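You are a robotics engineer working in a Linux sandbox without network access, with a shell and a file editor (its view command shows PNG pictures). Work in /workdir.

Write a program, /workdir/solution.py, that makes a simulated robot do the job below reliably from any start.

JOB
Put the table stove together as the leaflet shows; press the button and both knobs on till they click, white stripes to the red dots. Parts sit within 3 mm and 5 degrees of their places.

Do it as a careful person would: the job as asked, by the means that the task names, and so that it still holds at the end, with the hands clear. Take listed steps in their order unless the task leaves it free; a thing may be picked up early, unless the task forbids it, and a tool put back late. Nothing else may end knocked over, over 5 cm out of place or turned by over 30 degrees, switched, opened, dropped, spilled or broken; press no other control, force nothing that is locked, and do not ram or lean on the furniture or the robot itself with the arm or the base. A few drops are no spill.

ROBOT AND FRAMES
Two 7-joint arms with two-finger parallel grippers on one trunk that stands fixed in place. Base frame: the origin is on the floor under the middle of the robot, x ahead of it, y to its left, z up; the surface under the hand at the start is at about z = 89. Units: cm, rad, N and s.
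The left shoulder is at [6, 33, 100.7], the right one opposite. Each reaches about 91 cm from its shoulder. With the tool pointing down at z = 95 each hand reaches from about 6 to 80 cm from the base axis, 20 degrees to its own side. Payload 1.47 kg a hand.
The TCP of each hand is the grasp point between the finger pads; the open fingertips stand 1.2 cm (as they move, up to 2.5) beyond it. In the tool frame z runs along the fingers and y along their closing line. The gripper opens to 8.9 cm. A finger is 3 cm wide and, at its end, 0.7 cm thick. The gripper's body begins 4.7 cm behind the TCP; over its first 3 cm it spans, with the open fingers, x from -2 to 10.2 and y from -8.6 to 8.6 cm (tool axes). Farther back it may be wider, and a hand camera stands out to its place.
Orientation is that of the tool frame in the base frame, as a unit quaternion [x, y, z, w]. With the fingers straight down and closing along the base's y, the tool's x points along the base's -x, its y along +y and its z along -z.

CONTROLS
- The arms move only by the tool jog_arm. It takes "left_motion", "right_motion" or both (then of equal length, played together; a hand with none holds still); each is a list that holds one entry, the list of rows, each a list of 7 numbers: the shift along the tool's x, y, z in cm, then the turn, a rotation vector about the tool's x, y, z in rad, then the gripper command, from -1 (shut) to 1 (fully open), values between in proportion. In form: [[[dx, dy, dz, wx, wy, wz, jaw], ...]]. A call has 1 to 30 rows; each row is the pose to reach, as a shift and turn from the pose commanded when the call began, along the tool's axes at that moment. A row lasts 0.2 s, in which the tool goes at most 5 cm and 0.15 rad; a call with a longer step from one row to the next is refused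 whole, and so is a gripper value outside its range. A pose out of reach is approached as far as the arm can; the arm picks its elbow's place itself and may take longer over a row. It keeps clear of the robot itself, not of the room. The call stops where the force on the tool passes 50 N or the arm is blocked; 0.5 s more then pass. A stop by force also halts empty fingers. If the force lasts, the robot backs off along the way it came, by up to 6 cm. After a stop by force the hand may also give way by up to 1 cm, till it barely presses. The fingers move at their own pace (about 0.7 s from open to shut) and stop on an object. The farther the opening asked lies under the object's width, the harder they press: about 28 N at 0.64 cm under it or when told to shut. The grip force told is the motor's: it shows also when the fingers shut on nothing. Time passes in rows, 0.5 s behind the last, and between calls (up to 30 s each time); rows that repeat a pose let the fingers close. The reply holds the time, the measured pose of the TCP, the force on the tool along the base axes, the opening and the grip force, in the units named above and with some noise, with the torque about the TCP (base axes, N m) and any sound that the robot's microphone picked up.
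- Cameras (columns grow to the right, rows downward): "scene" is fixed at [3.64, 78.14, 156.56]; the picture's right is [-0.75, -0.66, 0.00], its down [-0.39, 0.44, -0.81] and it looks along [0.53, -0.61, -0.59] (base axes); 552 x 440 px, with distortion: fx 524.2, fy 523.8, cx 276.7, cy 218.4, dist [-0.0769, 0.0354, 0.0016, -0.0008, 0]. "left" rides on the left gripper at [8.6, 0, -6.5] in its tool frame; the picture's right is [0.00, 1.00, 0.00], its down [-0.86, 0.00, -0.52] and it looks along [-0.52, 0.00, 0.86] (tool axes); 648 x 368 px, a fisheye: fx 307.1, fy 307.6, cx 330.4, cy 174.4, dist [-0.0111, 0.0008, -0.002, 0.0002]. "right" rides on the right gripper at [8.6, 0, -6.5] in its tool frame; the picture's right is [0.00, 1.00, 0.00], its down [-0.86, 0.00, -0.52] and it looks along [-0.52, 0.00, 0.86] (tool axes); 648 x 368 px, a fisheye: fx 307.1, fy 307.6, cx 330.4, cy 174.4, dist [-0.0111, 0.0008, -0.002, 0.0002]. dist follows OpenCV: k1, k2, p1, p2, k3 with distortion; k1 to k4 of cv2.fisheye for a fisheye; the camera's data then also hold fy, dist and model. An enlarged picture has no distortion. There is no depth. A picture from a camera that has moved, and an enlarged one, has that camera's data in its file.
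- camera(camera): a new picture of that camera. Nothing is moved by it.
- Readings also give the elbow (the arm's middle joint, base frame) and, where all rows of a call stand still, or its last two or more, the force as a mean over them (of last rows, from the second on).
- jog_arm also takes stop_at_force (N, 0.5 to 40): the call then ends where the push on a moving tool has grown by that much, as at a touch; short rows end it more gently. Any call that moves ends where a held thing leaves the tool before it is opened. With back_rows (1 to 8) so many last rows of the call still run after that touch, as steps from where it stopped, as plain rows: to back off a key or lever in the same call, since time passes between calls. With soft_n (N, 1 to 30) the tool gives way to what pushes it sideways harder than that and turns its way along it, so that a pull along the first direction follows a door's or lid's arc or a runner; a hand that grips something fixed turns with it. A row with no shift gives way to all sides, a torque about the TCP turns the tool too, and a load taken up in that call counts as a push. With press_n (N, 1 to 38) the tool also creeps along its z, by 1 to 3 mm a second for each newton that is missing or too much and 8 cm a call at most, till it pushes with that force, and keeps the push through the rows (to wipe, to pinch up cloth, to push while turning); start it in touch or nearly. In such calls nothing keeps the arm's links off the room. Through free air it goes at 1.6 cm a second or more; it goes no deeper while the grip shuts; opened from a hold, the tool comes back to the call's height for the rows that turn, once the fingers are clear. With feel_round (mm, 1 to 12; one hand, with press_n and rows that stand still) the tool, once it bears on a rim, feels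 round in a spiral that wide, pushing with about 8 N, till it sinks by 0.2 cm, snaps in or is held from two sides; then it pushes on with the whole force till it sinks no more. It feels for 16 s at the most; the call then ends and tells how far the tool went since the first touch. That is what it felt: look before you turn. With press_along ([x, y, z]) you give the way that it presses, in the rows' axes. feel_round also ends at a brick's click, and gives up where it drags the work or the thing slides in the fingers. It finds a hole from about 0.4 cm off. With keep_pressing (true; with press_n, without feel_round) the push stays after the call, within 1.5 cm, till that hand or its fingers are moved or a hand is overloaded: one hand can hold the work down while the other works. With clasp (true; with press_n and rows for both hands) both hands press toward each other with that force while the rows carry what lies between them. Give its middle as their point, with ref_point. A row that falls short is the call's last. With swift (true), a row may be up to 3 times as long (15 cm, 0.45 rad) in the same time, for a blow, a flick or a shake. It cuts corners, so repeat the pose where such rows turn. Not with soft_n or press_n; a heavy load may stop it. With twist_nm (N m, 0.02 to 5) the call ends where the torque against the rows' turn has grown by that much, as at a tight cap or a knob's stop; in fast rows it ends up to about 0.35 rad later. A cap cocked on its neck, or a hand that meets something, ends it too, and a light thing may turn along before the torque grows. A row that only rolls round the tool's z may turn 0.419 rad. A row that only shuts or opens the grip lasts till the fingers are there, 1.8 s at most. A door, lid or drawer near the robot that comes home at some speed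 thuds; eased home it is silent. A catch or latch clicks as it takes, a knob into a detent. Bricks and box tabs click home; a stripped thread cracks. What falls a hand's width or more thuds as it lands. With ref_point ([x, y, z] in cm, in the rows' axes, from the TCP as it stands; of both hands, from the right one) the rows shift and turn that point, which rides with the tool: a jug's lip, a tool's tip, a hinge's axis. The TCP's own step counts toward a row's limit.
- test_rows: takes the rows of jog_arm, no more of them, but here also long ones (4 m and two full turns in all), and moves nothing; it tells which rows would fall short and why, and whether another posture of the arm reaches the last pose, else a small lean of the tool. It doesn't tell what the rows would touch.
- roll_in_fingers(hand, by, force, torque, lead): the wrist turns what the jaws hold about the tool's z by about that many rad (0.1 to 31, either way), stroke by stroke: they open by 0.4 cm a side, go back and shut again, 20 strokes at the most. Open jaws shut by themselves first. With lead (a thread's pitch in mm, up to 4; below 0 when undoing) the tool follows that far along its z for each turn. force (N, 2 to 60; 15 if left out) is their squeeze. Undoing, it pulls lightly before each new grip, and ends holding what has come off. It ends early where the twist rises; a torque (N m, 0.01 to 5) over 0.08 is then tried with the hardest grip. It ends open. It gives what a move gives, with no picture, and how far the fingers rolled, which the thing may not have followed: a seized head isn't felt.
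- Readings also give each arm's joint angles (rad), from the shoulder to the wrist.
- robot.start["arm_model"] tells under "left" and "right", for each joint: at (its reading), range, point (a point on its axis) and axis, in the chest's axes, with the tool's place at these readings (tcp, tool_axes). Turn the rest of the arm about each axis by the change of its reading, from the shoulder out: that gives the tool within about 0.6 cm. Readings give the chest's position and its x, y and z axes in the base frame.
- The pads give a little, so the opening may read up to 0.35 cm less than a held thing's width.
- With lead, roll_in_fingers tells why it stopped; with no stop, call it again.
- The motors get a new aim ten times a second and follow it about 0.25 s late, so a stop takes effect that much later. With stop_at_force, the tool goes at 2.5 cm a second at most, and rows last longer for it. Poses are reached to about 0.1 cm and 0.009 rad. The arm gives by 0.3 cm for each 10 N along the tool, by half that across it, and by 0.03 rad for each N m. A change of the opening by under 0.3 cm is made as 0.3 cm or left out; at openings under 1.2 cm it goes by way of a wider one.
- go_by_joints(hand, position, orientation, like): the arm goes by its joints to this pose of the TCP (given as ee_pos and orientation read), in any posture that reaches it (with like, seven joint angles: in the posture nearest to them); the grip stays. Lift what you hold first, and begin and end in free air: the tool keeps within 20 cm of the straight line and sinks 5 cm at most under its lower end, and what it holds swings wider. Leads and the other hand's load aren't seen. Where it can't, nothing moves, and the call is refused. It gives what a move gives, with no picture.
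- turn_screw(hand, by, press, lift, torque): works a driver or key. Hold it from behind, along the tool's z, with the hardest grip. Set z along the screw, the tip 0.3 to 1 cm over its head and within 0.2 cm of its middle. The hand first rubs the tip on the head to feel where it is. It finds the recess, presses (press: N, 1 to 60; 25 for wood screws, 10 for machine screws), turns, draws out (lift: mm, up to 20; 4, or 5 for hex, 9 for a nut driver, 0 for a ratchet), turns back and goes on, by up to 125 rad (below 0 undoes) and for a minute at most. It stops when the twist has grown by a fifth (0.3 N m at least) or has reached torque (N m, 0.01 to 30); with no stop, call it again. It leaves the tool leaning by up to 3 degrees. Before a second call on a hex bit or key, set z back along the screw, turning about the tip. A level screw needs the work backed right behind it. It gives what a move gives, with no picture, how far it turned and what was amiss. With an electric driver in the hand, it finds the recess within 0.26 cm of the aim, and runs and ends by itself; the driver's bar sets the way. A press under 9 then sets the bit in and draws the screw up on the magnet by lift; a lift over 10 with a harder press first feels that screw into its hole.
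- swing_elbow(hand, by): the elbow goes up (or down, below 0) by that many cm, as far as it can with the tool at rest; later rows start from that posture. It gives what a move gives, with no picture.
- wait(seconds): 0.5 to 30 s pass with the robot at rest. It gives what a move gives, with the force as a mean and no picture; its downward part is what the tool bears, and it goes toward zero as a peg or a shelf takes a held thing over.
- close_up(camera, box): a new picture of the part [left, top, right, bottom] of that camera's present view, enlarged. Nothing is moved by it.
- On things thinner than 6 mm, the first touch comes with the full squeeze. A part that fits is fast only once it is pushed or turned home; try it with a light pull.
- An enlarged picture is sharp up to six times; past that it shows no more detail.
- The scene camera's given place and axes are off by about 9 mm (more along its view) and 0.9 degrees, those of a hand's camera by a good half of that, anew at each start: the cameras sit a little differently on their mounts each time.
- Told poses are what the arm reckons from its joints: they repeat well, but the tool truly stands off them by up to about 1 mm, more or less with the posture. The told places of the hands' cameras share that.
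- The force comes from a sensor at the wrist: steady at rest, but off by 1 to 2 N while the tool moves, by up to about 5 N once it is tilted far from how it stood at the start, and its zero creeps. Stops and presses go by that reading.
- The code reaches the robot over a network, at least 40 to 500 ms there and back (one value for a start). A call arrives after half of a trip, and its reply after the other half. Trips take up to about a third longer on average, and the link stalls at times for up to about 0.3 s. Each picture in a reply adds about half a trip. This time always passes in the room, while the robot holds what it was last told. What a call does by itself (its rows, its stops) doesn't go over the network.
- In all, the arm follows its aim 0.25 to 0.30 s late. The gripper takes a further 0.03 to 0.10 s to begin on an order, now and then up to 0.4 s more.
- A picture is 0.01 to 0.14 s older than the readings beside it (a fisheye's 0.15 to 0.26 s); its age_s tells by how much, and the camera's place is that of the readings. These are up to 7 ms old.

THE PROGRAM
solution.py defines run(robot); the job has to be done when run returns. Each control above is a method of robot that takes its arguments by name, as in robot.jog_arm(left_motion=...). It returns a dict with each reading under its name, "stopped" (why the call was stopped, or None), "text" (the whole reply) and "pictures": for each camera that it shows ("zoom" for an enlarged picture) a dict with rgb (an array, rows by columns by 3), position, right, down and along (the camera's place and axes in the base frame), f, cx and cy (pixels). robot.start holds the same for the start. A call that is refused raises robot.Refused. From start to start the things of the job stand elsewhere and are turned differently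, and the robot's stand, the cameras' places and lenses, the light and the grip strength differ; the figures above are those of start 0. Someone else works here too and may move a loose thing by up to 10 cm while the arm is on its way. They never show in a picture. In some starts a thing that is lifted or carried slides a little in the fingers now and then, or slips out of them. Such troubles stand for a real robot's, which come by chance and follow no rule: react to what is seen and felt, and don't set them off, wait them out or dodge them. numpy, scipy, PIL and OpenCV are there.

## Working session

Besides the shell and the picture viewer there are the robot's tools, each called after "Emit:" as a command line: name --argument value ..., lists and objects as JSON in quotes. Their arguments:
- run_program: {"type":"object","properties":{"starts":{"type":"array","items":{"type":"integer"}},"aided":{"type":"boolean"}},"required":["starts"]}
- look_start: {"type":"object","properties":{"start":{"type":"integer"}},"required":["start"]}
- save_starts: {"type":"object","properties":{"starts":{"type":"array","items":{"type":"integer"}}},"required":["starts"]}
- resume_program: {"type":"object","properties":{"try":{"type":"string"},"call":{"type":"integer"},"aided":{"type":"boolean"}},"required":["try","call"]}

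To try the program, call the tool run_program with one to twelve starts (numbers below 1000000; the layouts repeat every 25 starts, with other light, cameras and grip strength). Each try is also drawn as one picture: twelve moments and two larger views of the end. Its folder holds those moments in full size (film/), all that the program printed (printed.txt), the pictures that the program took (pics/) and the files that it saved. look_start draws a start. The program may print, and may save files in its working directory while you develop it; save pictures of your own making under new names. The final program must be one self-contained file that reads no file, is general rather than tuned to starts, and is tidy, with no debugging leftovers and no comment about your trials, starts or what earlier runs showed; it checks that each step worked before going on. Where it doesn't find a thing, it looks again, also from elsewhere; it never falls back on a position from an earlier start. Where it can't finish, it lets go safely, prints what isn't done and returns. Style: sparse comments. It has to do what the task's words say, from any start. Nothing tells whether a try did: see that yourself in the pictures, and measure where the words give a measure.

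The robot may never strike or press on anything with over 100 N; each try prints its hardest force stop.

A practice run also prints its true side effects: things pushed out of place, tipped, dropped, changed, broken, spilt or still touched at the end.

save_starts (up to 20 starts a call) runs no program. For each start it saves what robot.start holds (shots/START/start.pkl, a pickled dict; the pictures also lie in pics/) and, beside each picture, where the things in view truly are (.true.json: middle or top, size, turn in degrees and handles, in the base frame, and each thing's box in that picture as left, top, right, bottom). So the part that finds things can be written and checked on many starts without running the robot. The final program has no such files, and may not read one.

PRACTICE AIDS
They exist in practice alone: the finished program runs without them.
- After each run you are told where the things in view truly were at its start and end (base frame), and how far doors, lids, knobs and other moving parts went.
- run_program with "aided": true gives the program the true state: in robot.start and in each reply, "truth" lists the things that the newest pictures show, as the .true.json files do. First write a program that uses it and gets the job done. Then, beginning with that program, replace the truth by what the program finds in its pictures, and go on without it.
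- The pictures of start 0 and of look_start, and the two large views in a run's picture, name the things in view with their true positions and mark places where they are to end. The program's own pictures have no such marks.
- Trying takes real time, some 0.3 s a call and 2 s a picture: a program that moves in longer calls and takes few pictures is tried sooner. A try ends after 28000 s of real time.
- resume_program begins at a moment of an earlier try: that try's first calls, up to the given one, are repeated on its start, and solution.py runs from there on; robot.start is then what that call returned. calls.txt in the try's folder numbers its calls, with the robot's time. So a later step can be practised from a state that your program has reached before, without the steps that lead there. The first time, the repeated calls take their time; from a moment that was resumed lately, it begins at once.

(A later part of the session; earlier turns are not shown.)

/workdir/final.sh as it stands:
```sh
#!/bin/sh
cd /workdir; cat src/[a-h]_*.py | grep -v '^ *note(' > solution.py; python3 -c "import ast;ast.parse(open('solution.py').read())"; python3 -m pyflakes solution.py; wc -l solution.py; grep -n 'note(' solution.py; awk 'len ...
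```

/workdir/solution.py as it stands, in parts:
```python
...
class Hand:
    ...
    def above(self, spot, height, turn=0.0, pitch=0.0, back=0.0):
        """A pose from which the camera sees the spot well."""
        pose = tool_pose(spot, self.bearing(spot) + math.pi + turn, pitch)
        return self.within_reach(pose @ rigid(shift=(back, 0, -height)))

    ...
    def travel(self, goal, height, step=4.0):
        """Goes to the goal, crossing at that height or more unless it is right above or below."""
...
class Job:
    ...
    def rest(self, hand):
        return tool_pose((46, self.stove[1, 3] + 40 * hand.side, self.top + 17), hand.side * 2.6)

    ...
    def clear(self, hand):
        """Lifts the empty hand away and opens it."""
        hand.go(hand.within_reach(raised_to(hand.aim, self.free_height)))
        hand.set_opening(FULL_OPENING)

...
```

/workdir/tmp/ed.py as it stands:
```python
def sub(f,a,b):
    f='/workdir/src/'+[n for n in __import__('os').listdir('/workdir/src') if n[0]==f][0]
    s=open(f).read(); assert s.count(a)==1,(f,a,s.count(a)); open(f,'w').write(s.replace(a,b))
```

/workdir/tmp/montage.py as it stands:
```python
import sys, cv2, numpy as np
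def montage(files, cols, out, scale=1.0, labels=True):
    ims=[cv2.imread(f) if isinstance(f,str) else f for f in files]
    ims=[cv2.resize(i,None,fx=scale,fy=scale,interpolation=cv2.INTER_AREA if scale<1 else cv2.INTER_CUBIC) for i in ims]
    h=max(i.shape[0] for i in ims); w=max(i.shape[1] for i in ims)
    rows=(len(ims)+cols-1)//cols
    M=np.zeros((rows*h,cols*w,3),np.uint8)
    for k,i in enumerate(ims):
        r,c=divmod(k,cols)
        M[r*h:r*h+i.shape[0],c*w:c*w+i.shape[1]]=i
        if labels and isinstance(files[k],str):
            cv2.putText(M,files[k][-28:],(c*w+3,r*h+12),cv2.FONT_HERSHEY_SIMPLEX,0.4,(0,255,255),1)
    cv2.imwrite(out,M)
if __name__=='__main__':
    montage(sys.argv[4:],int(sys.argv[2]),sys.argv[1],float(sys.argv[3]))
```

Emit:
run_program --starts '[37,38,39,41,42,215]' --aided true

```text
start 37: the program ran to its end; ended at 611 s after 362 calls; force stops 0; side effects: none; picture: runs/029_start37/film.png
truly, at the start (base frame, cm): table stove middle [59.0, 14.4, 92.6], turned -93.0 degrees; brass mixing tube middle [48.2, 53.5, 90.5], turned -89.0 degrees; large burner crown middle [55.7, 52.9, 90.9], turned -89.0 degrees; large burner lid middle [55.8, 43.3, 90.1], turned -89.0 degrees; stove grate middle [73.3, 51.0, 91.8], turned 128.0 degrees; brass mixing tube middle [46.4, -10.5, 90.5], turned 72.0 degrees; small burner crown middle [55.3, -17.0, 90.9], turned -156.0 degrees; small burner lid middle [54.5, -23.8, 90.1], turned -90.0 degrees; stove grate middle [68.5, -19.0, 92.0], turned -90.0 degrees; stove knob middle [48.3, 42.5, 90.6], turned -89.0 degrees; stove knob middle [47.0, -24.5, 90.6], turned -90.0 degrees; igniter button middle [47.0, -18.7, 90.1], turned -90.0 degrees; white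 stove parts tray middle [60.5, -19.0, 89.5], turned -90.0 degrees
truly, at the end (base frame, cm): table stove middle [59.0, 14.4, 92.6], turned -93.0 degrees; large burner crown middle [61.9, 24.1, 96.5], turned 162.0 degrees; large burner lid middle [61.9, 24.0, 98.1], turned -48.0 degrees; stove grate middle [61.8, 24.1, 97.6], turned 87.0 degrees; small burner crown middle [60.8, 4.5, 96.5], turned -159.0 degrees; small burner lid middle [60.8, 4.5, 98.1], turned -3.0 degrees; stove grate middle [60.8, 4.6, 97.6], turned -93.0 degrees; stove knob middle [49.3, 20.4, 96.2], turned -93.0 degrees; stove knob middle [48.7, 9.6, 96.2], turned -94.0 degrees; igniter button middle [49.7, 29.0, 95.8], turned -47.0 degrees; white stove parts tray middle [60.5, -19.0, 89.5], turned -90.0 degrees; grey stove parts tray middle [61.8, 48.1, 89.5], turned -89.0 degrees

start 38: the program ran to its end; ended at 566 s after 370 calls; force stops 0; side effects: none; picture: runs/029_start38/film.png
truly, at the start (base frame, cm): table stove middle [69.8, 13.9, 92.6], turned -98.0 degrees; brass mixing tube middle [52.0, 52.5, 90.5], turned -90.0 degrees; large burner crown middle [59.5, 51.8, 90.9], turned -90.0 degrees; large burner lid middle [59.4, 43.7, 90.1], turned 79.0 degrees; stove grate middle [82.2, 50.7, 91.8], turned 49.0 degrees; brass mixing tube middle [63.0, -17.7, 90.5], turned -10.0 degrees; small burner crown middle [58.0, -12.3, 90.9], turned -179.0 degrees; small burner lid middle [59.5, -23.8, 90.1], turned -90.0 degrees; stove grate middle [77.0, -20.1, 91.8], turned 139.0 degrees; stove knob middle [52.0, 41.5, 90.6], turned -90.0 degrees; stove knob middle [52.0, -24.5, 90.6], turned -90.0 degrees; igniter button middle [52.0, -18.7, 90.1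], turned -90.0 degrees
truly, at the end (base frame, cm): table stove middle [69.8, 13.9, 92.6], turned -98.0 degrees; large burner crown middle [73.4, 23.3, 96.5], turned -143.0 degrees; large burner lid middle [73.4, 23.3, 98.1], turned 26.0 degrees; stove grate middle [73.5, 23.4, 97.6], turned -8.0 degrees; small burner lid middle [70.6, 3.9, 98.1], turned -68.0 degrees; stove grate middle [70.6, 3.9, 97.6], turned 82.0 degrees; stove knob middle [60.5, 20.7, 96.2], turned -98.0 degrees; igniter button middle [61.7, 29.2, 95.8], turned -53.0 degrees; grey stove parts tray middle [65.4, 47.0, 89.5], turned -90.0 degrees

start 39: the program ran to its end; ended at 661 s after 371 calls; force stops 0; side effects: none; picture: runs/029_start39/film.png
truly, at the start (base frame, cm): table stove middle [62.4, 7.7, 92.6], turned -91.0 degrees; brass mixing tube middle [55.4, 48.6, 90.5], turned -88.0 degrees; large burner crown middle [62.9, 48.1, 90.9], turned -88.0 degrees; large burner lid middle [63.2, 38.5, 90.1], turned -88.0 degrees; stove grate middle [80.2, 40.1, 91.8], turned 4.0 degrees; brass mixing tube middle [55.0, -19.6, 90.5], turned -170.0 degrees; small burner crown middle [61.7, -20.4, 90.9], turned -5.0 degrees; small burner lid middle [63.5, -32.2, 90.1], turned -89.0 degrees; stove grate middle [83.5, -27.1, 91.8], turned -4.0 degrees; stove knob middle [55.7, 37.6, 90.6], turned -88.0 degrees; stove knob middle [56.0, -33.0, 90.6], turned -89.0 degrees; igniter button middle [55.9, -27.2, 90.1], turned -89.0 degrees
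truly, at the end (base frame, cm): table stove middle [62.4, 7.7, 92.6], turned -91.0 degrees; large burner crown middle [64.8, 17.5, 96.5], turned 165.0 degrees; large burner lid middle [64.8, 17.5, 98.1], turned -59.0 degrees; stove grate middle [64.8, 17.5, 97.6], turned -1.0 degrees; small burner crown middle [64.6, -2.1, 96.5], turned -52.0 degrees; small burner lid middle [64.6, -2.1, 98.1], turned -15.0 degrees; stove grate middle [64.6, -2.1, 97.6], turned -1.0 degrees; stove knob middle [52.3, 13.3, 96.2], turned -91.0 degrees; stove knob middle [52.2, 2.5, 96.2], turned -91.0 degrees; igniter button middle [52.4, 21.9, 95.8], turned -59.0 degrees; grey stove parts tray middle [69.0, 43.5, 89.5], turned -88.0 degrees; white stove parts tray middle [69.4, -27.3, 89.5], turned -89.0 degrees

start 41: the program ran to its end; ended at 607 s after 382 calls; force stops 0; side effects: none; picture: runs/029_start41/film.png
truly, at the start (base frame, cm): table stove middle [57.6, 4.9, 92.6], turned -86.0 degrees; brass mixing tube middle [39.8, 43.1, 90.5], turned -89.0 degrees; large burner crown middle [47.3, 42.6, 90.9], turned -89.0 degrees; large burner lid middle [47.5, 33.0, 90.1], turned -89.0 degrees; stove grate middle [65.0, 38.0, 92.0], turned -155.0 degrees; brass mixing tube middle [38.1, -21.9, 90.5], turned -33.0 degrees; small burner crown middle [47.8, -25.5, 90.9], turned -88.0 degrees; small burner lid middle [48.1, -35.1, 90.1], turned -88.0 degrees; stove grate middle [66.5, -33.1, 91.8], turned 83.0 degrees; stove knob middle [40.0, 32.1, 90.6], turned -89.0 degrees; stove knob middle [40.6, -36.1, 90.6], turned -88.0 degrees; igniter button middle [40.4, -30.3, 90.1], turned -88.0 degrees; white stove parts tray middle [53.9, -30.1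, 89.5], turned -88.0 degrees; grey stove parts tray middle [53.4, 37.9, 89.5], turned -89.0 degrees
truly, at the end (base frame, cm): table stove middle [57.6, 4.9, 92.6], turned -86.0 degrees; large burner crown middle [59.3, 14.9, 96.5], turned -126.0 degrees; large burner lid middle [59.3, 14.8, 98.1], turned -115.0 degrees; stove grate middle [59.3, 14.9, 97.6], turned -176.0 degrees; small burner crown middle [60.5, -4.7, 96.5], turned -69.0 degrees; small burner lid middle [60.5, -4.7, 98.1], turned -54.0 degrees; stove grate middle [60.6, -4.7, 97.6], turned 94.0 degrees; stove knob middle [47.2, 9.7, 96.2], turned -86.0 degrees; stove knob middle [47.9, -1.1, 96.2], turned -86.0 degrees; igniter button middle [46.7, 18.2, 95.8], turned -71.0 degrees; white stove parts tray middle [53.9, -30.1, 89.5], turned -88.0 degrees; grey stove parts tray middle [53.4, 37.9, 89.5], turned -89.0 degrees

start 42: the program ran to its end; ended at 676 s after 415 calls; force stops 0; side effects: none; picture: runs/029_start42/film.png
truly, at the start (base frame, cm): table stove middle [62.0, 9.2, 92.6], turned -93.0 degrees; brass mixing tube middle [48.5, 47.0, 90.5], turned -81.0 degrees; large burner crown middle [56.0, 47.4, 90.9], turned -81.0 degrees; large burner lid middle [57.0, 39.6, 90.1], turned -159.0 degrees; stove grate middle [71.2, 43.4, 92.0], turned -167.0 degrees; brass mixing tube middle [45.2, -16.6, 90.5], turned 102.0 degrees; small burner crown middle [52.6, -17.4, 90.9], turned 160.0 degrees; small burner lid middle [54.1, -29.5, 90.1], turned -90.0 degrees; stove grate middle [76.6, -26.2, 91.8], turned -27.0 degrees; stove knob middle [50.1, 36.1, 90.6], turned -81.0 degrees; stove knob middle [46.6, -30.2, 90.6], turned -90.0 degrees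; igniter button middle [46.5, -24.4, 90.1], turned -90.0 degrees
truly, at the end (base frame, cm): table stove middle [62.0, 9.2, 92.6], turned -93.0 degrees; large burner crown middle [64.8, 18.9, 96.5], turned -160.0 degrees; large burner lid middle [64.8, 18.8, 98.1], turned -147.0 degrees; stove grate middle [64.7, 18.9, 97.6], turned 177.0 degrees; small burner crown middle [63.7, -0.7, 96.5], turned 157.0 degrees; small burner lid middle [63.8, -0.7, 98.1], turned -62.0 degrees; stove grate middle [63.8, -0.7, 97.6], turned -3.0 degrees; stove knob middle [52.1, 15.1, 96.2], turned -93.0 degrees; stove knob middle [51.6, 4.3, 96.2], turned -93.0 degrees; igniter button middle [52.6, 23.7, 95.8], turned -6.0 degrees; white stove parts tray middle [60.1, -24.7, 89.5], turned -90.0 degrees; grey stove parts tray middle [62.7, 43.5, 89.5], turned -81.0 degrees

start 215: the program ran to its end; ended at 631 s after 408 calls; force stops 0; side effects: none; picture: runs/029_start215/film.png
truly, at the start (base frame, cm): table stove middle [60.4, -0.6, 92.6], turned 83.0 degrees; brass mixing tube middle [49.8, 37.6, 90.5], turned -86.0 degrees; large burner crown middle [57.3, 37.5, 90.9], turned -86.0 degrees; large burner lid middle [57.4, 29.5, 90.1], turned -55.0 degrees; stove grate middle [73.5, 35.5, 91.8], turned 70.0 degrees; brass mixing tube middle [52.3, -28.2, 90.5], turned -111.0 degrees; small burner crown middle [57.1, -29.5, 90.9], turned -90.0 degrees; small burner lid middle [57.1, -39.1, 90.1], turned -90.0 degrees; stove grate middle [70.3, -37.8, 92.0], turned -98.0 degrees; stove knob middle [50.6, 26.6, 90.6], turned -86.0 degrees; stove knob middle [49.6, -39.8, 90.6], turned -90.0 degrees; igniter button middle [49.6, -34.0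, 90.1], turned -90.0 degrees
truly, at the end (base frame, cm): table stove middle [60.4, -0.6, 92.6], turned 83.0 degrees; large burner crown middle [57.0, -10.0, 96.5], turned -168.0 degrees; large burner lid middle [57.0, -10.0, 98.1], turned -62.0 degrees; stove grate middle [59.3, 9.4, 97.6], turned 83.0 degrees; small burner crown middle [59.2, 9.4, 96.5], turned -52.0 degrees; small burner lid middle [59.3, 9.4, 98.1], turned -22.0 degrees; stove grate middle [57.0, -10.1, 97.6], turned -97.0 degrees; stove knob middle [71.1, 3.6, 96.2], turned 83.0 degrees; igniter button middle [68.8, -15.7, 95.8], turned -82.0 degrees; white stove parts tray middle [63.1, -34.4, 89.5], turned -90.0 degrees; grey stove parts tray middle [63.7, 33.1, 89.5], turned -86.0 degrees; window handle middle [35.6, -69.9, 142.7], turned to 0.0 degrees (shut 0.0, open 90.0)
truly, parts that move: window handle turns from 0 (shut) to 90 (open) degrees: 0 at the start, 0 to 0 on the way, 0 at the end
```

```bash
cd /workdir && grep -H -E "draw_out|upside|TROUBLE|slipped|thumbed|not seen|Not done|All parts|END|ELBOW" runs/029_*/log.txt | cut -c1-200
```

```text
runs/029_start215/log.txt:All parts are on.
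runs/029_start215/log.txt:END calls 408 cpu 40.4 elbow 26.1
runs/029_start37/log.txt:All parts are on.
runs/029_start37/log.txt:END calls 362 cpu 34.0 elbow 11.0
runs/029_start38/log.txt:All parts are on.
runs/029_start38/log.txt:END calls 370 cpu 36.3 elbow 13.1
runs/029_start39/log.txt:All parts are on.
runs/029_start39/log.txt:END calls 371 cpu 36.3 elbow 17.9
runs/029_start41/log.txt:TROUBLE at call 247 [ 61.87 -32.48 104.07] w 0.0
runs/029_start41/log.txt:All parts are on.
runs/029_start41/log.txt:END calls 382 cpu 37.6 elbow 17.3
runs/029_start42/log.txt:TROUBLE at call 53 [ 48.49  46.92 101.34] w 0.0
runs/029_start42/log.txt:TROUBLE at call 376 [ 46.43 -32.42  92.89] w 3.19
runs/029_start42/log.txt:All parts are on.
runs/029_start42/log.txt:END calls 415 cpu 40.8 elbow 11.8
```

View /workdir/runs/029_start38/film.png

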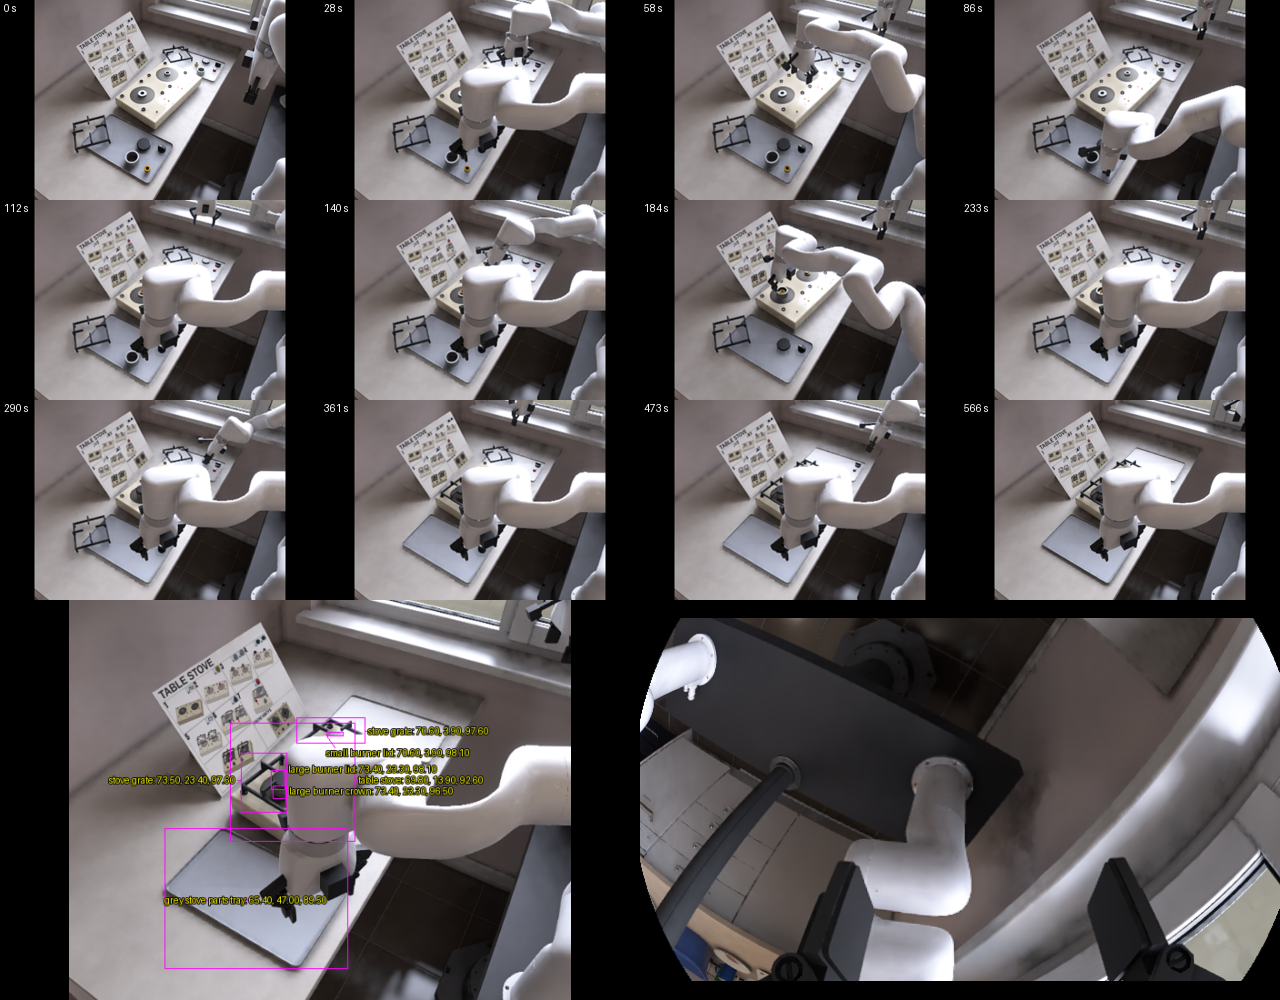

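```bash
cd /workdir && grep -B12 -A22 "TROUBLE at call 376" runs/029_start42/log.txt | cut -c1-220; grep -B3 -A12 "TROUBLE at call 53" runs/029_start42/log.txt | cut -c1-200;  grep -B3 -A12 "TROUBLE" runs/029_start41/log.txt | cut -c1-200
```

```text
     343 jog_arm ['TOUCH']
  pull 0.0 [-0.2  0.  -1.2]
 check 0.93 [ 0.074  0.004  0.074 -0.001 -0.001 -0.006] TRUE d=[-0.037  0.044  0.026] yaw -3.0 tilt 0
STEP button on the stove's left call 348 t 569.0
 survey 1.00(46.5,-24.4,89.2)
 examine 0.92 [ 46.58 -24.44  89.37]
 examine 0.0 None
 survey 0.89(46.5,-32.2,89.2)
 examine 0.93 [ 46.58 -32.24  89.39]
 examine 0.96 [ 46.6  -32.24  89.4 ]
 examined 0.96 [ 46.585 -32.246  89.359   0.      0.      0.   ] TRUE d=[ 0.015  0.046 -0.009] yaw 12.0 tilt 0
     376 jog_arm ['TOUCH']
TROUBLE at call 376 [ 46.43 -32.42  92.89] w 3.19
       igniter button [46.6, -32.2, 90.1] -78.0 0
       igniter button [46.6, -32.2, 90.1] -78.0 0
button on the stove's left: the fingers met something
 survey 1.00(46.6,-32.2,89.3)
 examine 0.93 [ 46.63 -32.26  89.39]
 examine 0.78 [ 46.65 -32.26  89.4 ]
 examined 0.85 [ 46.632 -32.252  89.364   0.      0.      0.   ] TRUE d=[-0.032  0.052 -0.014] yaw 12.0 tilt 0
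 gripped right w 1.8 F 23.9 turn -0.55 lean 0.36 gap 15.16
 held 1.04 1.04 [ 0.03  -0.033  0.01   0.    -0.001 -0.   ] w 1.8 TRUE d=[-0.003  0.016 -0.017] yaw 12.0 tilt 0
 held 1.0 1.0 [ 0.001 -0.001  0.     0.    -0.001  0.   ] w 1.8 TRUE d=[-0.004  0.032  0.06 ] yaw 84.0 tilt 0
 stove 0.97 0.12 [-0.149  0.063 -0.032  0.     0.     0.001]
     405 jog_arm ['heard: snap', 'TOUCH']
 lowered [ 0.061 -0.039 -0.018] F [ 1.1 -0.1 -0.2] w 1.8
     408 jog_arm ['TOUCH']
  pull 0.0 [-0.1 -2.3 -1.5]
 check 0.94 [ 0.109 -0.043  0.047  0.001 -0.001 -0.   ] TRUE d=[0.043 0.003 0.113] yaw 84.0 tilt 0
All parts are on.
END calls 415 cpu 40.8 elbow 11.8
 examined 0.97 [48.488 46.911 89.376  0.     0.     0.   ] TRUE d=[0.012 0.089 0.024] yaw 9.0 tilt 0
 gripped left w 2.24 F 24.3 turn -0.05 lean 0.00 gap 3.06
     53 jog_arm ['stopped in row 7 (left hand): the held thing left the tool; the commanded pose is now the measured one']
TROUBLE at call 53 [ 48.49  46.92 101.34] w 0.0
       brass mixing tube [47.8, 47.3, 90.5] -69.0 0
       brass mixing tube [45.2, -16.6, 90.5] 102.0 0
       brass mixing tube [47.8, 47.3, 90.5] -69.0 0
       brass mixing tube [45.2, -16.6, 90.5] 102.0 0
tube on the stove's left: the left hand stopped short: stopped in row 7 (left hand): the held thing left the tool; the commanded pose is now the measured one
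 survey 1.00(47.8,47.4,89.3) 0.47(34.5,28.2,89.3) 0.46(34.4,26.0,89.3)
 examine 0.92 [47.85 47.21 89.39]
 examine 0.96 [47.84 47.23 89.42]
 examined 0.98 [47.861 47.23  89.447  0.     0.     0.   ] TRUE d=[-0.061  0.07  -0.047] yaw 21.0 tilt 0
 gripped left w 2.29 F 23.6 turn -0.07 lean 0.00 gap 3.51
 held 1.06 1.06 [-0.019 -0.021 -0.017  0.    -0.003 -0.   ] w 2.29 TRUE d=[-0.06   0.055 -0.   ] yaw 21.0 tilt 0
 held 1.05 1.05 [-0.011 -0.002 -0.013 -0.003 -0.005 -0.   ] w 2.29 TRUE d=[-0.047  0.034 -0.062] yaw -12.0 tilt 0
 examined 0.99 [ 66.424 -33.004  89.135   0.029   0.021   1.445] TRUE d=[-0.008 -0.077  0.066] yaw 173.0 tilt 2
 gripped right w 0.6 F 27.9 turn -0.14 lean 0.03 gap 12.77
     247 jog_arm ['stopped in row 5 (right hand): the held thing left the tool; the commanded pose is now the measured one']
TROUBLE at call 247 [ 61.87 -32.48 104.07] w 0.0
       stove grate [59.3, 14.9, 97.6] -176.0 0
       stove grate [66.5, -33.0, 91.8] 83.0 2
       stove grate [59.3, 14.9, 97.6] -176.0 0
       stove grate [66.5, -33.0, 91.8] 83.0 2
grate on the stove's right: the right hand stopped short: stopped in row 5 (right hand): the held thing left the tool; the commanded pose is now the measured one
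 survey 0.98(66.4,-33.1,89.3)
 examine 0.97 [ 66.44 -32.95  89.22]
 examine 0.96 [ 66.42 -32.97  89.18]
 examined 0.99 [ 66.429 -32.966  89.189   0.028   0.02    1.451] TRUE d=[-0.008 -0.017  0.012] yaw 173.0 tilt 2
 gripped right w 0.6 F 27.7 turn -0.13 lean 0.03 gap 12.77
 held 1.03 1.03 [ 0.017  0.101 -0.106  0.002  0.06   0.   ] w 0.6 TRUE d=[-0.079 -0.087  0.02 ] yaw 173.0 tilt 5
 held 0.88 0.88 [ 0.021 -0.003 -0.076  0.001  0.056  0.   ] w 0.6 TRUE d=[-0.113  0.031  0.005] yaw 183.0 tilt 3
```

```bash
cd /workdir/tmp && python3 - <<'EOF'
from ed import sub
sub('h','''        self.clear(self.busy)
        self.busy.travel(self.rest(self.busy), self.free_height)
''','''        hand = self.busy
        self.clear(hand)
        hand.travel(hand.above(self.middle + (-5, 25 * hand.side, 0), 25, 1.5 * hand.side), self.free_height)
''')
EOF
cd /workdir && ./final.sh && cp solution.py tmp/cand2.py
```

```text
1282 solution.py
python3.13: No module named pyflakes
```

Emit:
run_program --starts '[18,19,20,21]'

```text
start 18: the program ran to its end; ended at 745 s after 424 calls; force stops 0; side effects: none; picture: runs/030_start18/film.png
truly, at the start (base frame, cm): table stove middle [55.4, -5.0, 92.6], turned 3.0 degrees; brass mixing tube middle [41.2, 30.9, 90.5], turned -95.0 degrees; large burner crown middle [48.6, 29.6, 90.9], turned -95.0 degrees; large burner lid middle [47.0, 18.1, 90.1], turned -5.0 degrees; stove grate middle [71.1, 26.3, 91.8], turned 75.0 degrees; brass mixing tube middle [41.6, -37.3, 90.5], turned -83.0 degrees; small burner crown middle [50.8, -24.7, 90.5], turned 47.0 degrees; small burner lid middle [50.2, -46.7, 90.1], turned -83.0 degrees; stove grate middle [70.0, -41.3, 91.8], turned -48.0 degrees; stove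 knob middle [40.3, 20.0, 90.6], turned -95.0 degrees; stove knob middle [42.9, -48.3, 90.6], turned -83.0 degrees; igniter button middle [42.2, -42.5, 90.1], turned -83.0 degrees; grey stove parts tray middle [54.2, 24.4, 89.5], turned -95.0 degrees
truly, at the end (base frame, cm): table stove middle [55.4, -5.0, 92.6], turned 3.0 degrees; large burner crown middle [45.5, -3.2, 96.5], turned -136.0 degrees; large burner lid middle [45.4, -3.3, 98.1], turned -31.0 degrees; stove grate middle [45.5, -3.2, 97.6], turned 3.0 degrees; small burner crown middle [65.0, -2.2, 96.5], turned 5.0 degrees; small burner lid middle [65.1, -2.2, 98.1], turned -5.0 degrees; stove grate middle [65.1, -2.1, 97.6], turned 3.0 degrees; stove knob middle [61.3, -14.8, 96.2], turned 3.0 degrees; stove knob middle [50.6, -15.4, 96.2], turned 3.0 degrees; igniter button middle [42.0, -15.9, 95.8], turned 9.0 degrees; white stove parts tray middle [55.6, -41.2, 89.5], turned -83.0 degrees; grey stove parts tray middle [54.4, 24.3, 89.5], turned -94.0 degrees
All parts are on.

start 19: the program ran to its end; ended at 946 s after 450 calls; force stops 0; side effects: none; picture: runs/030_start19/film.png
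truly, at the start (base frame, cm): table stove middle [63.0, 13.7, 92.6], turned -83.0 degrees; brass mixing tube middle [46.1, 52.7, 90.5], turned -90.0 degrees; large burner crown middle [53.6, 52.0, 90.9], turned -90.0 degrees; large burner lid middle [59.9, 41.4, 90.1], turned 61.0 degrees; stove grate middle [75.1, 49.0, 91.8], turned -93.0 degrees; brass mixing tube middle [49.1, -12.9, 90.5], turned -15.0 degrees; small burner crown middle [55.8, -12.7, 90.9], turned -66.0 degrees; small burner lid middle [54.5, -23.8, 90.1], turned -90.0 degrees; stove grate middle [75.3, -22.9, 91.8], turned -89.0 degrees; stove knob middle [46.1, 41.7, 90.6], turned -90.0 degrees; stove knob middle [47.0, -24.5, 90.6], turned -90.0 degrees; igniter button middle [47.0, -18.7, 90.1], turned -90.0 degrees; white stove parts tray middle [60.5, -19.0, 89.5], turned -90.0 degrees
truly, at the end (base frame, cm): table stove middle [63.0, 13.7, 92.6], turned -83.0 degrees; brass mixing tube middle [64.2, 23.6, 96.1], turned -137.0 degrees; large burner crown middle [64.2, 23.7, 96.5], turned -114.0 degrees; large burner lid middle [64.2, 23.6, 98.1], turned 128.0 degrees; stove grate middle [75.1, 49.0, 91.8], turned -93.0 degrees; brass mixing tube middle [66.5, 4.1, 97.3], turned 106.0 degrees; small burner crown middle [66.4, 4.1, 96.5], turned -89.0 degrees; small burner lid middle [61.6, -20.5, 90.1], turned -86.0 degrees; stove grate middle [75.3, -22.9, 91.8], turned -89.0 degrees; stove knob middle [46.1, 41.7, 90.6], turned -90.0 degrees; stove knob middle [47.0, -24.5, 90.6], turned -90.0 degrees; igniter button middle [47.0, -18.7, 90.1], turned -90.0 degrees; grey stove parts tray middle [59.6, 47.2, 89.5], turned -90.0 degrees; white stove parts tray middle [60.5,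 -19.0, 89.5], turned -90.0 degrees
truly, parts that move: window handle turns from 0 (shut) to 90 (open) degrees: 0 at the start, 0 to 0 on the way, 0 at the end
tube on the stove's right: the part is not seen in the fingers
small lid on the stove's right: the right hand stopped short: out of reach
small lid on the stove's right: the grip is 0.0 cm wide
small lid on the stove's right: the right hand stopped short: out of reach
small lid on the stove's right: the right hand stopped short: out of reach
small lid on the stove's right: the part does not go in
small lid on the stove's right: the part does not go in
small lid on the stove's right: the right hand stopped short: out of reach
Stopped: the small lid on the stove's right could not be put on
Not done: small lid on the stove's right, grate on the stove's left, grate on the stove's right, knob on the stove's left, knob on the stove's right, button on the stove's left

start 20: the program ran to its end; ended at 712 s after 416 calls; force stops 0; side effects: none; picture: runs/030_start20/film.png
truly, at the start (base frame, cm): table stove middle [55.3, 13.6, 92.6], turned 6.0 degrees; brass mixing tube middle [42.3, 52.0, 90.5], turned -89.0 degrees; large burner crown middle [49.8, 51.5, 90.9], turned -89.0 degrees; large burner lid middle [53.8, 42.3, 90.1], turned 4.0 degrees; stove grate middle [69.5, 50.2, 91.8], turned 120.0 degrees; brass mixing tube middle [71.0, -7.6, 90.1], turned -19.0 degrees; small burner crown middle [59.3, -17.2, 90.9], turned -147.0 degrees; small burner lid middle [49.5, -23.8, 90.1], turned -90.0 degrees; stove grate middle [73.3, -19.9, 91.8], turned -5.0 degrees; stove knob middle [42.6, 41.0, 90.6], turned -89.0 degrees; stove knob middle [42.0, -24.5, 90.6], turned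 -90.0 degrees; igniter button middle [42.0, -18.7, 90.1], turned -90.0 degrees; white stove parts tray middle [55.5, -19.0, 89.5], turned -90.0 degrees; grey stove parts tray middle [55.9, 46.8, 89.5], turned -89.0 degrees
truly, at the end (base frame, cm): table stove middle [55.3, 13.6, 92.6], turned 6.0 degrees; large burner crown middle [45.3, 14.9, 96.5], turned -143.0 degrees; large burner lid middle [45.3, 14.9, 98.1], turned 39.0 degrees; stove grate middle [45.3, 14.9, 97.6], turned 96.0 degrees; small burner crown middle [64.8, 16.8, 96.5], turned -111.0 degrees; small burner lid middle [64.8, 16.8, 98.1], turned -55.0 degrees; stove grate middle [64.8, 16.8, 97.6], turned 6.0 degrees; stove knob middle [61.6, 4.0, 96.2], turned 6.0 degrees; stove knob middle [50.9, 3.0, 96.2], turned 6.0 degrees; igniter button middle [42.3, 2.1, 95.8], turned -21.0 degrees; grey stove parts tray middle [55.9, 46.8, 89.5], turned -89.0 degrees; white stove parts tray middle [55.5, -19.0, 89.5], turned -90.0 degrees
All parts are on.

start 21: the program ran to its end; ended at 578 s after 363 calls; force stops 0; side effects: none; picture: runs/030_start21/film.png
truly, at the start (base frame, cm): table stove middle [63.5, 8.4, 92.6], turned -86.0 degrees; brass mixing tube middle [49.2, 46.7, 90.5], turned -84.0 degrees; large burner crown middle [56.7, 46.8, 90.9], turned -84.0 degrees; large burner lid middle [56.7, 34.9, 90.2], turned 95.0 degrees; stove grate middle [72.1, 44.8, 91.8], turned 40.0 degrees; brass mixing tube middle [45.8, -16.3, 90.5], turned -162.0 degrees; small burner crown middle [54.7, -22.0, 90.9], turned -118.0 degrees; small burner lid middle [54.5, -28.8, 90.1], turned -90.0 degrees; stove grate middle [71.3, -27.8, 91.8], turned 78.0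 degrees; stove knob middle [50.3, 35.8, 90.6], turned -84.0 degrees; stove knob middle [47.0, -29.5, 90.6], turned -90.0 degrees; igniter button middle [47.0, -23.7, 90.1], turned -90.0 degrees; white stove parts tray middle [60.5, -24.0, 89.5], turned -90.0 degrees
truly, at the end (base frame, cm): table stove middle [63.5, 8.4, 92.6], turned -86.0 degrees; large burner crown middle [65.1, 18.4, 96.5], turned -111.0 degrees; large burner lid middle [65.1, 18.3, 98.1], turned 130.0 degrees; stove grate middle [65.1, 18.3, 97.6], turned 4.0 degrees; small burner crown middle [66.5, -1.2, 96.5], turned -124.0 degrees; small burner lid middle [66.5, -1.2, 98.1], turned -56.0 degrees; stove grate middle [66.5, -1.2, 97.6], turned 94.0 degrees; stove knob middle [53.0, 13.0, 96.2], turned -86.0 degrees; stove knob middle [53.8, 2.3, 96.2], turned -86.0 degrees; igniter button middle [52.4, 21.6, 95.8], turned -68.0 degrees; grey stove parts tray middle [63.2, 42.6, 89.5], turned -84.0 degrees; white stove parts tray middle [60.5, -24.0, 89.5], turned -90.0 degrees
All parts are on.
```

```bash
cd /workdir; ls runs/030_start19 runs/030_start19/pics | head -80; sed -n 1,140p runs/030_start19/calls.txt | cut -c1-160
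```

```text
runs/030_start19:
calls.txt
film
film.png
pics
printed.txt
solution.py

runs/030_start19/pics:
000_left.json
000_left.png
000_right.json
000_right.png
000_scene.json
000_scene.png
007_zoom.json
007_zoom.png
011_zoom.json
011_zoom.png
016_zoom.json
016_zoom.png
020_zoom.json
020_zoom.png
023_zoom.json
023_zoom.png
030_zoom.json
030_zoom.png
034_zoom.json
034_zoom.png
039_zoom.json
039_zoom.png
043_zoom.json
043_zoom.png
046_zoom.json
046_zoom.png
052_left.json
052_left.png
056_zoom.json
056_zoom.png
061_zoom.json
061_zoom.png
067_zoom.json
067_zoom.png
070_zoom.json
070_zoom.png
071_zoom.json
071_zoom.png
079_zoom.json
079_zoom.png
087_right.json
087_right.png
091_zoom.json
091_zoom.png
096_zoom.json
096_zoom.png
102_zoom.json
102_zoom.png
112_right.json
112_right.png
116_zoom.json
116_zoom.png
121_zoom.json
121_zoom.png
127_zoom.json
127_zoom.png
130_zoom.json
130_zoom.png
131_zoom.json
131_zoom.png
133_zoom.json
133_zoom.png
134_zoom.json
134_zoom.png
141_zoom.json
141_zoom.png
146_zoom.json
146_zoom.png
151_zoom.json
151_zoom.png
154_left.json
1 3.6 s jog_arm
2 4.9 s swing_elbow
3 7.4 s jog_arm
4 9.4 s jog_arm
5 11.9 s jog_arm
6 12.2 s close_up
7 15.8 s jog_arm
8 17.0 s jog_arm
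9 17.2 s close_up
10 18.8 s jog_arm
11 21.5 s jog_arm
12 22.7 s jog_arm
13 22.9 s close_up
14 24.5 s jog_arm
15 26.9 s jog_arm
16 27.1 s close_up
17 29.9 s jog_arm
18 31.7 s jog_arm
19 31.9 s close_up
20 35.0 s jog_arm
21 37.5 s jog_arm
22 40.1 s jog_arm
23 42.1 s jog_arm
24 42.4 s close_up
25 46.0 s jog_arm
26 47.2 s jog_arm
27 47.5 s close_up
28 49.0 s jog_arm
29 51.7 s jog_arm
30 52.9 s jog_arm
31 53.2 s close_up
32 54.8 s jog_arm
33 57.1 s jog_arm
34 57.4 s close_up
35 60.2 s jog_arm
36 62.0 s jog_arm
37 62.2 s close_up
38 65.4 s jog_arm
39 68.1 s jog_arm
40 70.4 s jog_arm
41 70.7 s camera
42 75.0 s jog_arm
43 77.6 s jog_arm
44 77.8 s close_up
45 79.6 s jog_arm
46 81.0 s jog_arm
47 82.1 s jog_arm
48 82.4 s close_up
49 84.2 s jog_arm
50 85.9 s jog_arm
51 87.5 s jog_arm
52 89.7 s jog_arm
53 89.9 s close_up
54 94.3 s jog_arm
55 94.6 s close_up
56 95.0 s close_up
57 96.6 s jog_arm
58 97.8 s jog_arm
59 101.2 s jog_arm
60 102.5 s jog_arm
61 104.3 s jog_arm
62 105.9 s jog_arm
63 106.2 s close_up
64 107.5 s jog_arm
65 110.9 s jog_arm
66 113.5 s jog_arm
67 116.1 s jog_arm
68 117.3 s swing_elbow
69 117.6 s camera
70 122.1 s jog_arm
71 124.8 s jog_arm
72 125.0 s close_up
73 126.9 s jog_arm
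74 128.2 s jog_arm
75 129.5 s jog_arm
76 129.7 s close_up
77 131.2 s jog_arm
78 133.2 s jog_arm
79 134.6 s jog_arm
80 136.8 s jog_arm
81 137.0 s close_up
82 138.1 s jog_arm
83 140.8 s jog_arm
84 142.4 s jog_arm
85 144.2 s jog_arm
86 145.3 s jog_arm
87 146.9 s jog_arm
88 149.5 s jog_arm
89 151.6 s jog_arm
90 151.9 s camera
91 156.1 s jog_arm
92 157.9 s jog_arm
93 158.2 s close_up
94 160.4 s jog_arm
95 161.9 s jog_arm
96 163.0 s jog_arm
97 163.2 s close_up
98 164.9 s jog_arm
99 166.9 s jog_arm
100 168.2 s jog_arm
101 170.6 s jog_arm
102 170.8 s close_up
103 174.5 s jog_arm
104 175.8 s jog_arm
105 176.1 s close_up
106 176.7 s close_up
107 178.3 s jog_arm
108 178.6 s close_up
109 179.1 s close_up
110 180.6 s jog_arm
111 184.0 s jog_arm
112 185.8 s jog_arm
113 187.5 s jog_arm
114 189.1 s jog_arm
115 189.4 s close_up
116 190.7 s jog_arm
117 193.2 s jog_arm
118 195.6 s jog_arm
119 195.9 s close_up
120 198.6 s jog_arm
121 201.2 s jog_arm
122 202.4 s jog_arm
123 202.6 s close_up
124 205.8 s jog_arm
125 208.4 s jog_arm
126 208.6 s camera
127 213.1 s jog_arm
128 215.3 s jog_arm
129 215.6 s close_up
130 217.9 s jog_arm
131 219.3 s jog_arm
132 220.4 s jog_arm
133 220.7 s close_up
134 223.3 s jog_arm
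135 225.7 s jog_arm
136 227.6 s jog_arm
137 229.8 s jog_arm
138 230.0 s close_up
139 234.5 s jog_arm
140 235.8 s jog_arm
```

View /workdir/runs/030_start19/film.png

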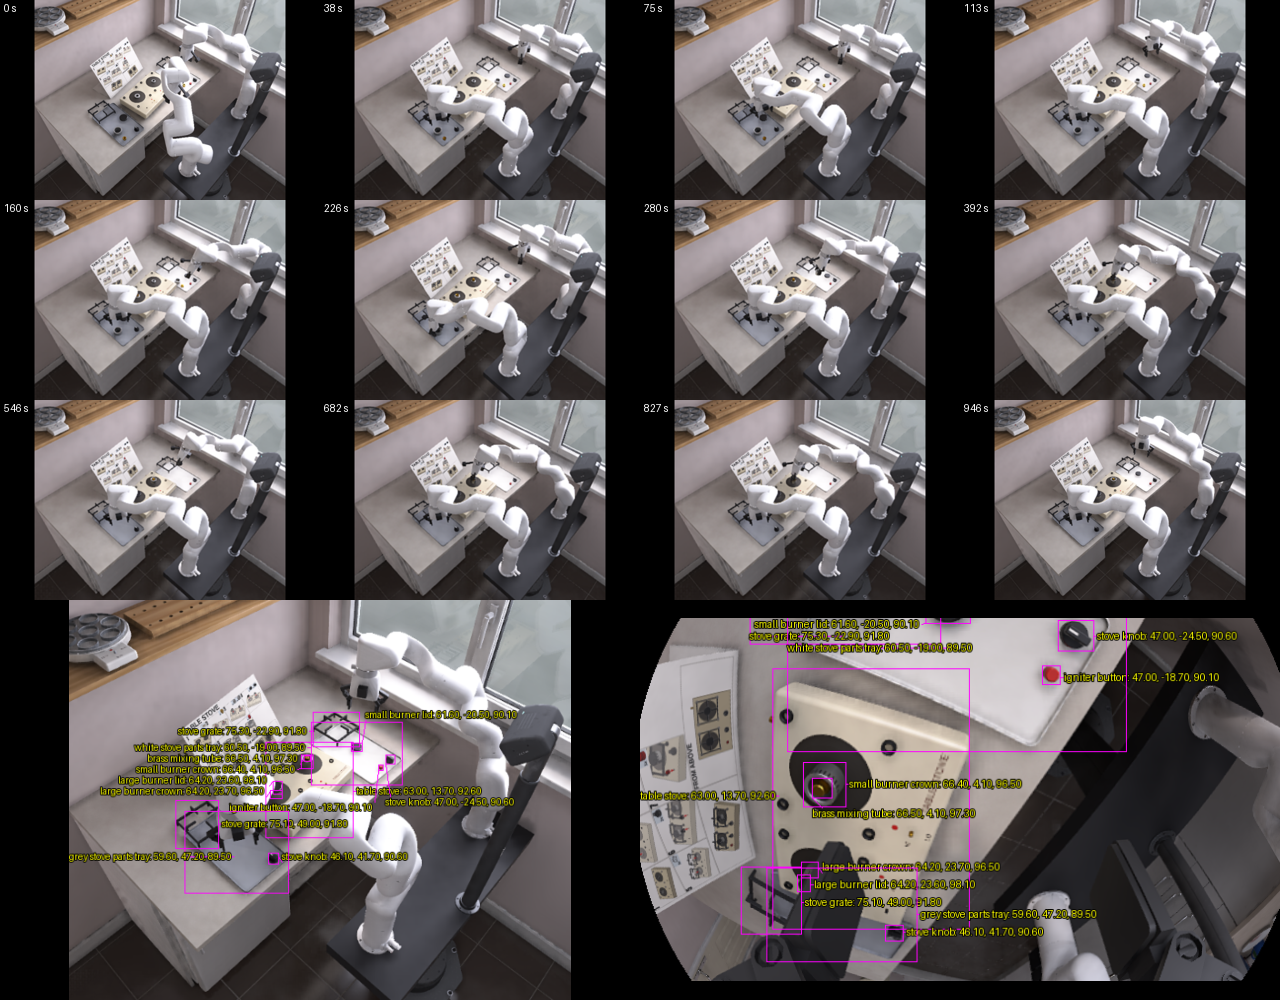

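```bash
cd /workdir/runs/030_start19/pics && python3 /workdir/tmp/montage.py /workdir/tmp/m.png 5 0.5 056_zoom.png 061_zoom.png 067_zoom.png 079_zoom.png 091_zoom.png 096_zoom.png 102_zoom.png 116_zoom.png 121_zoom.png 127_zoom.png 130_zoom.png 133_zoom.png 141_zoom.png 146_zoom.png 151_zoom.png
```

```text
(no output)
```

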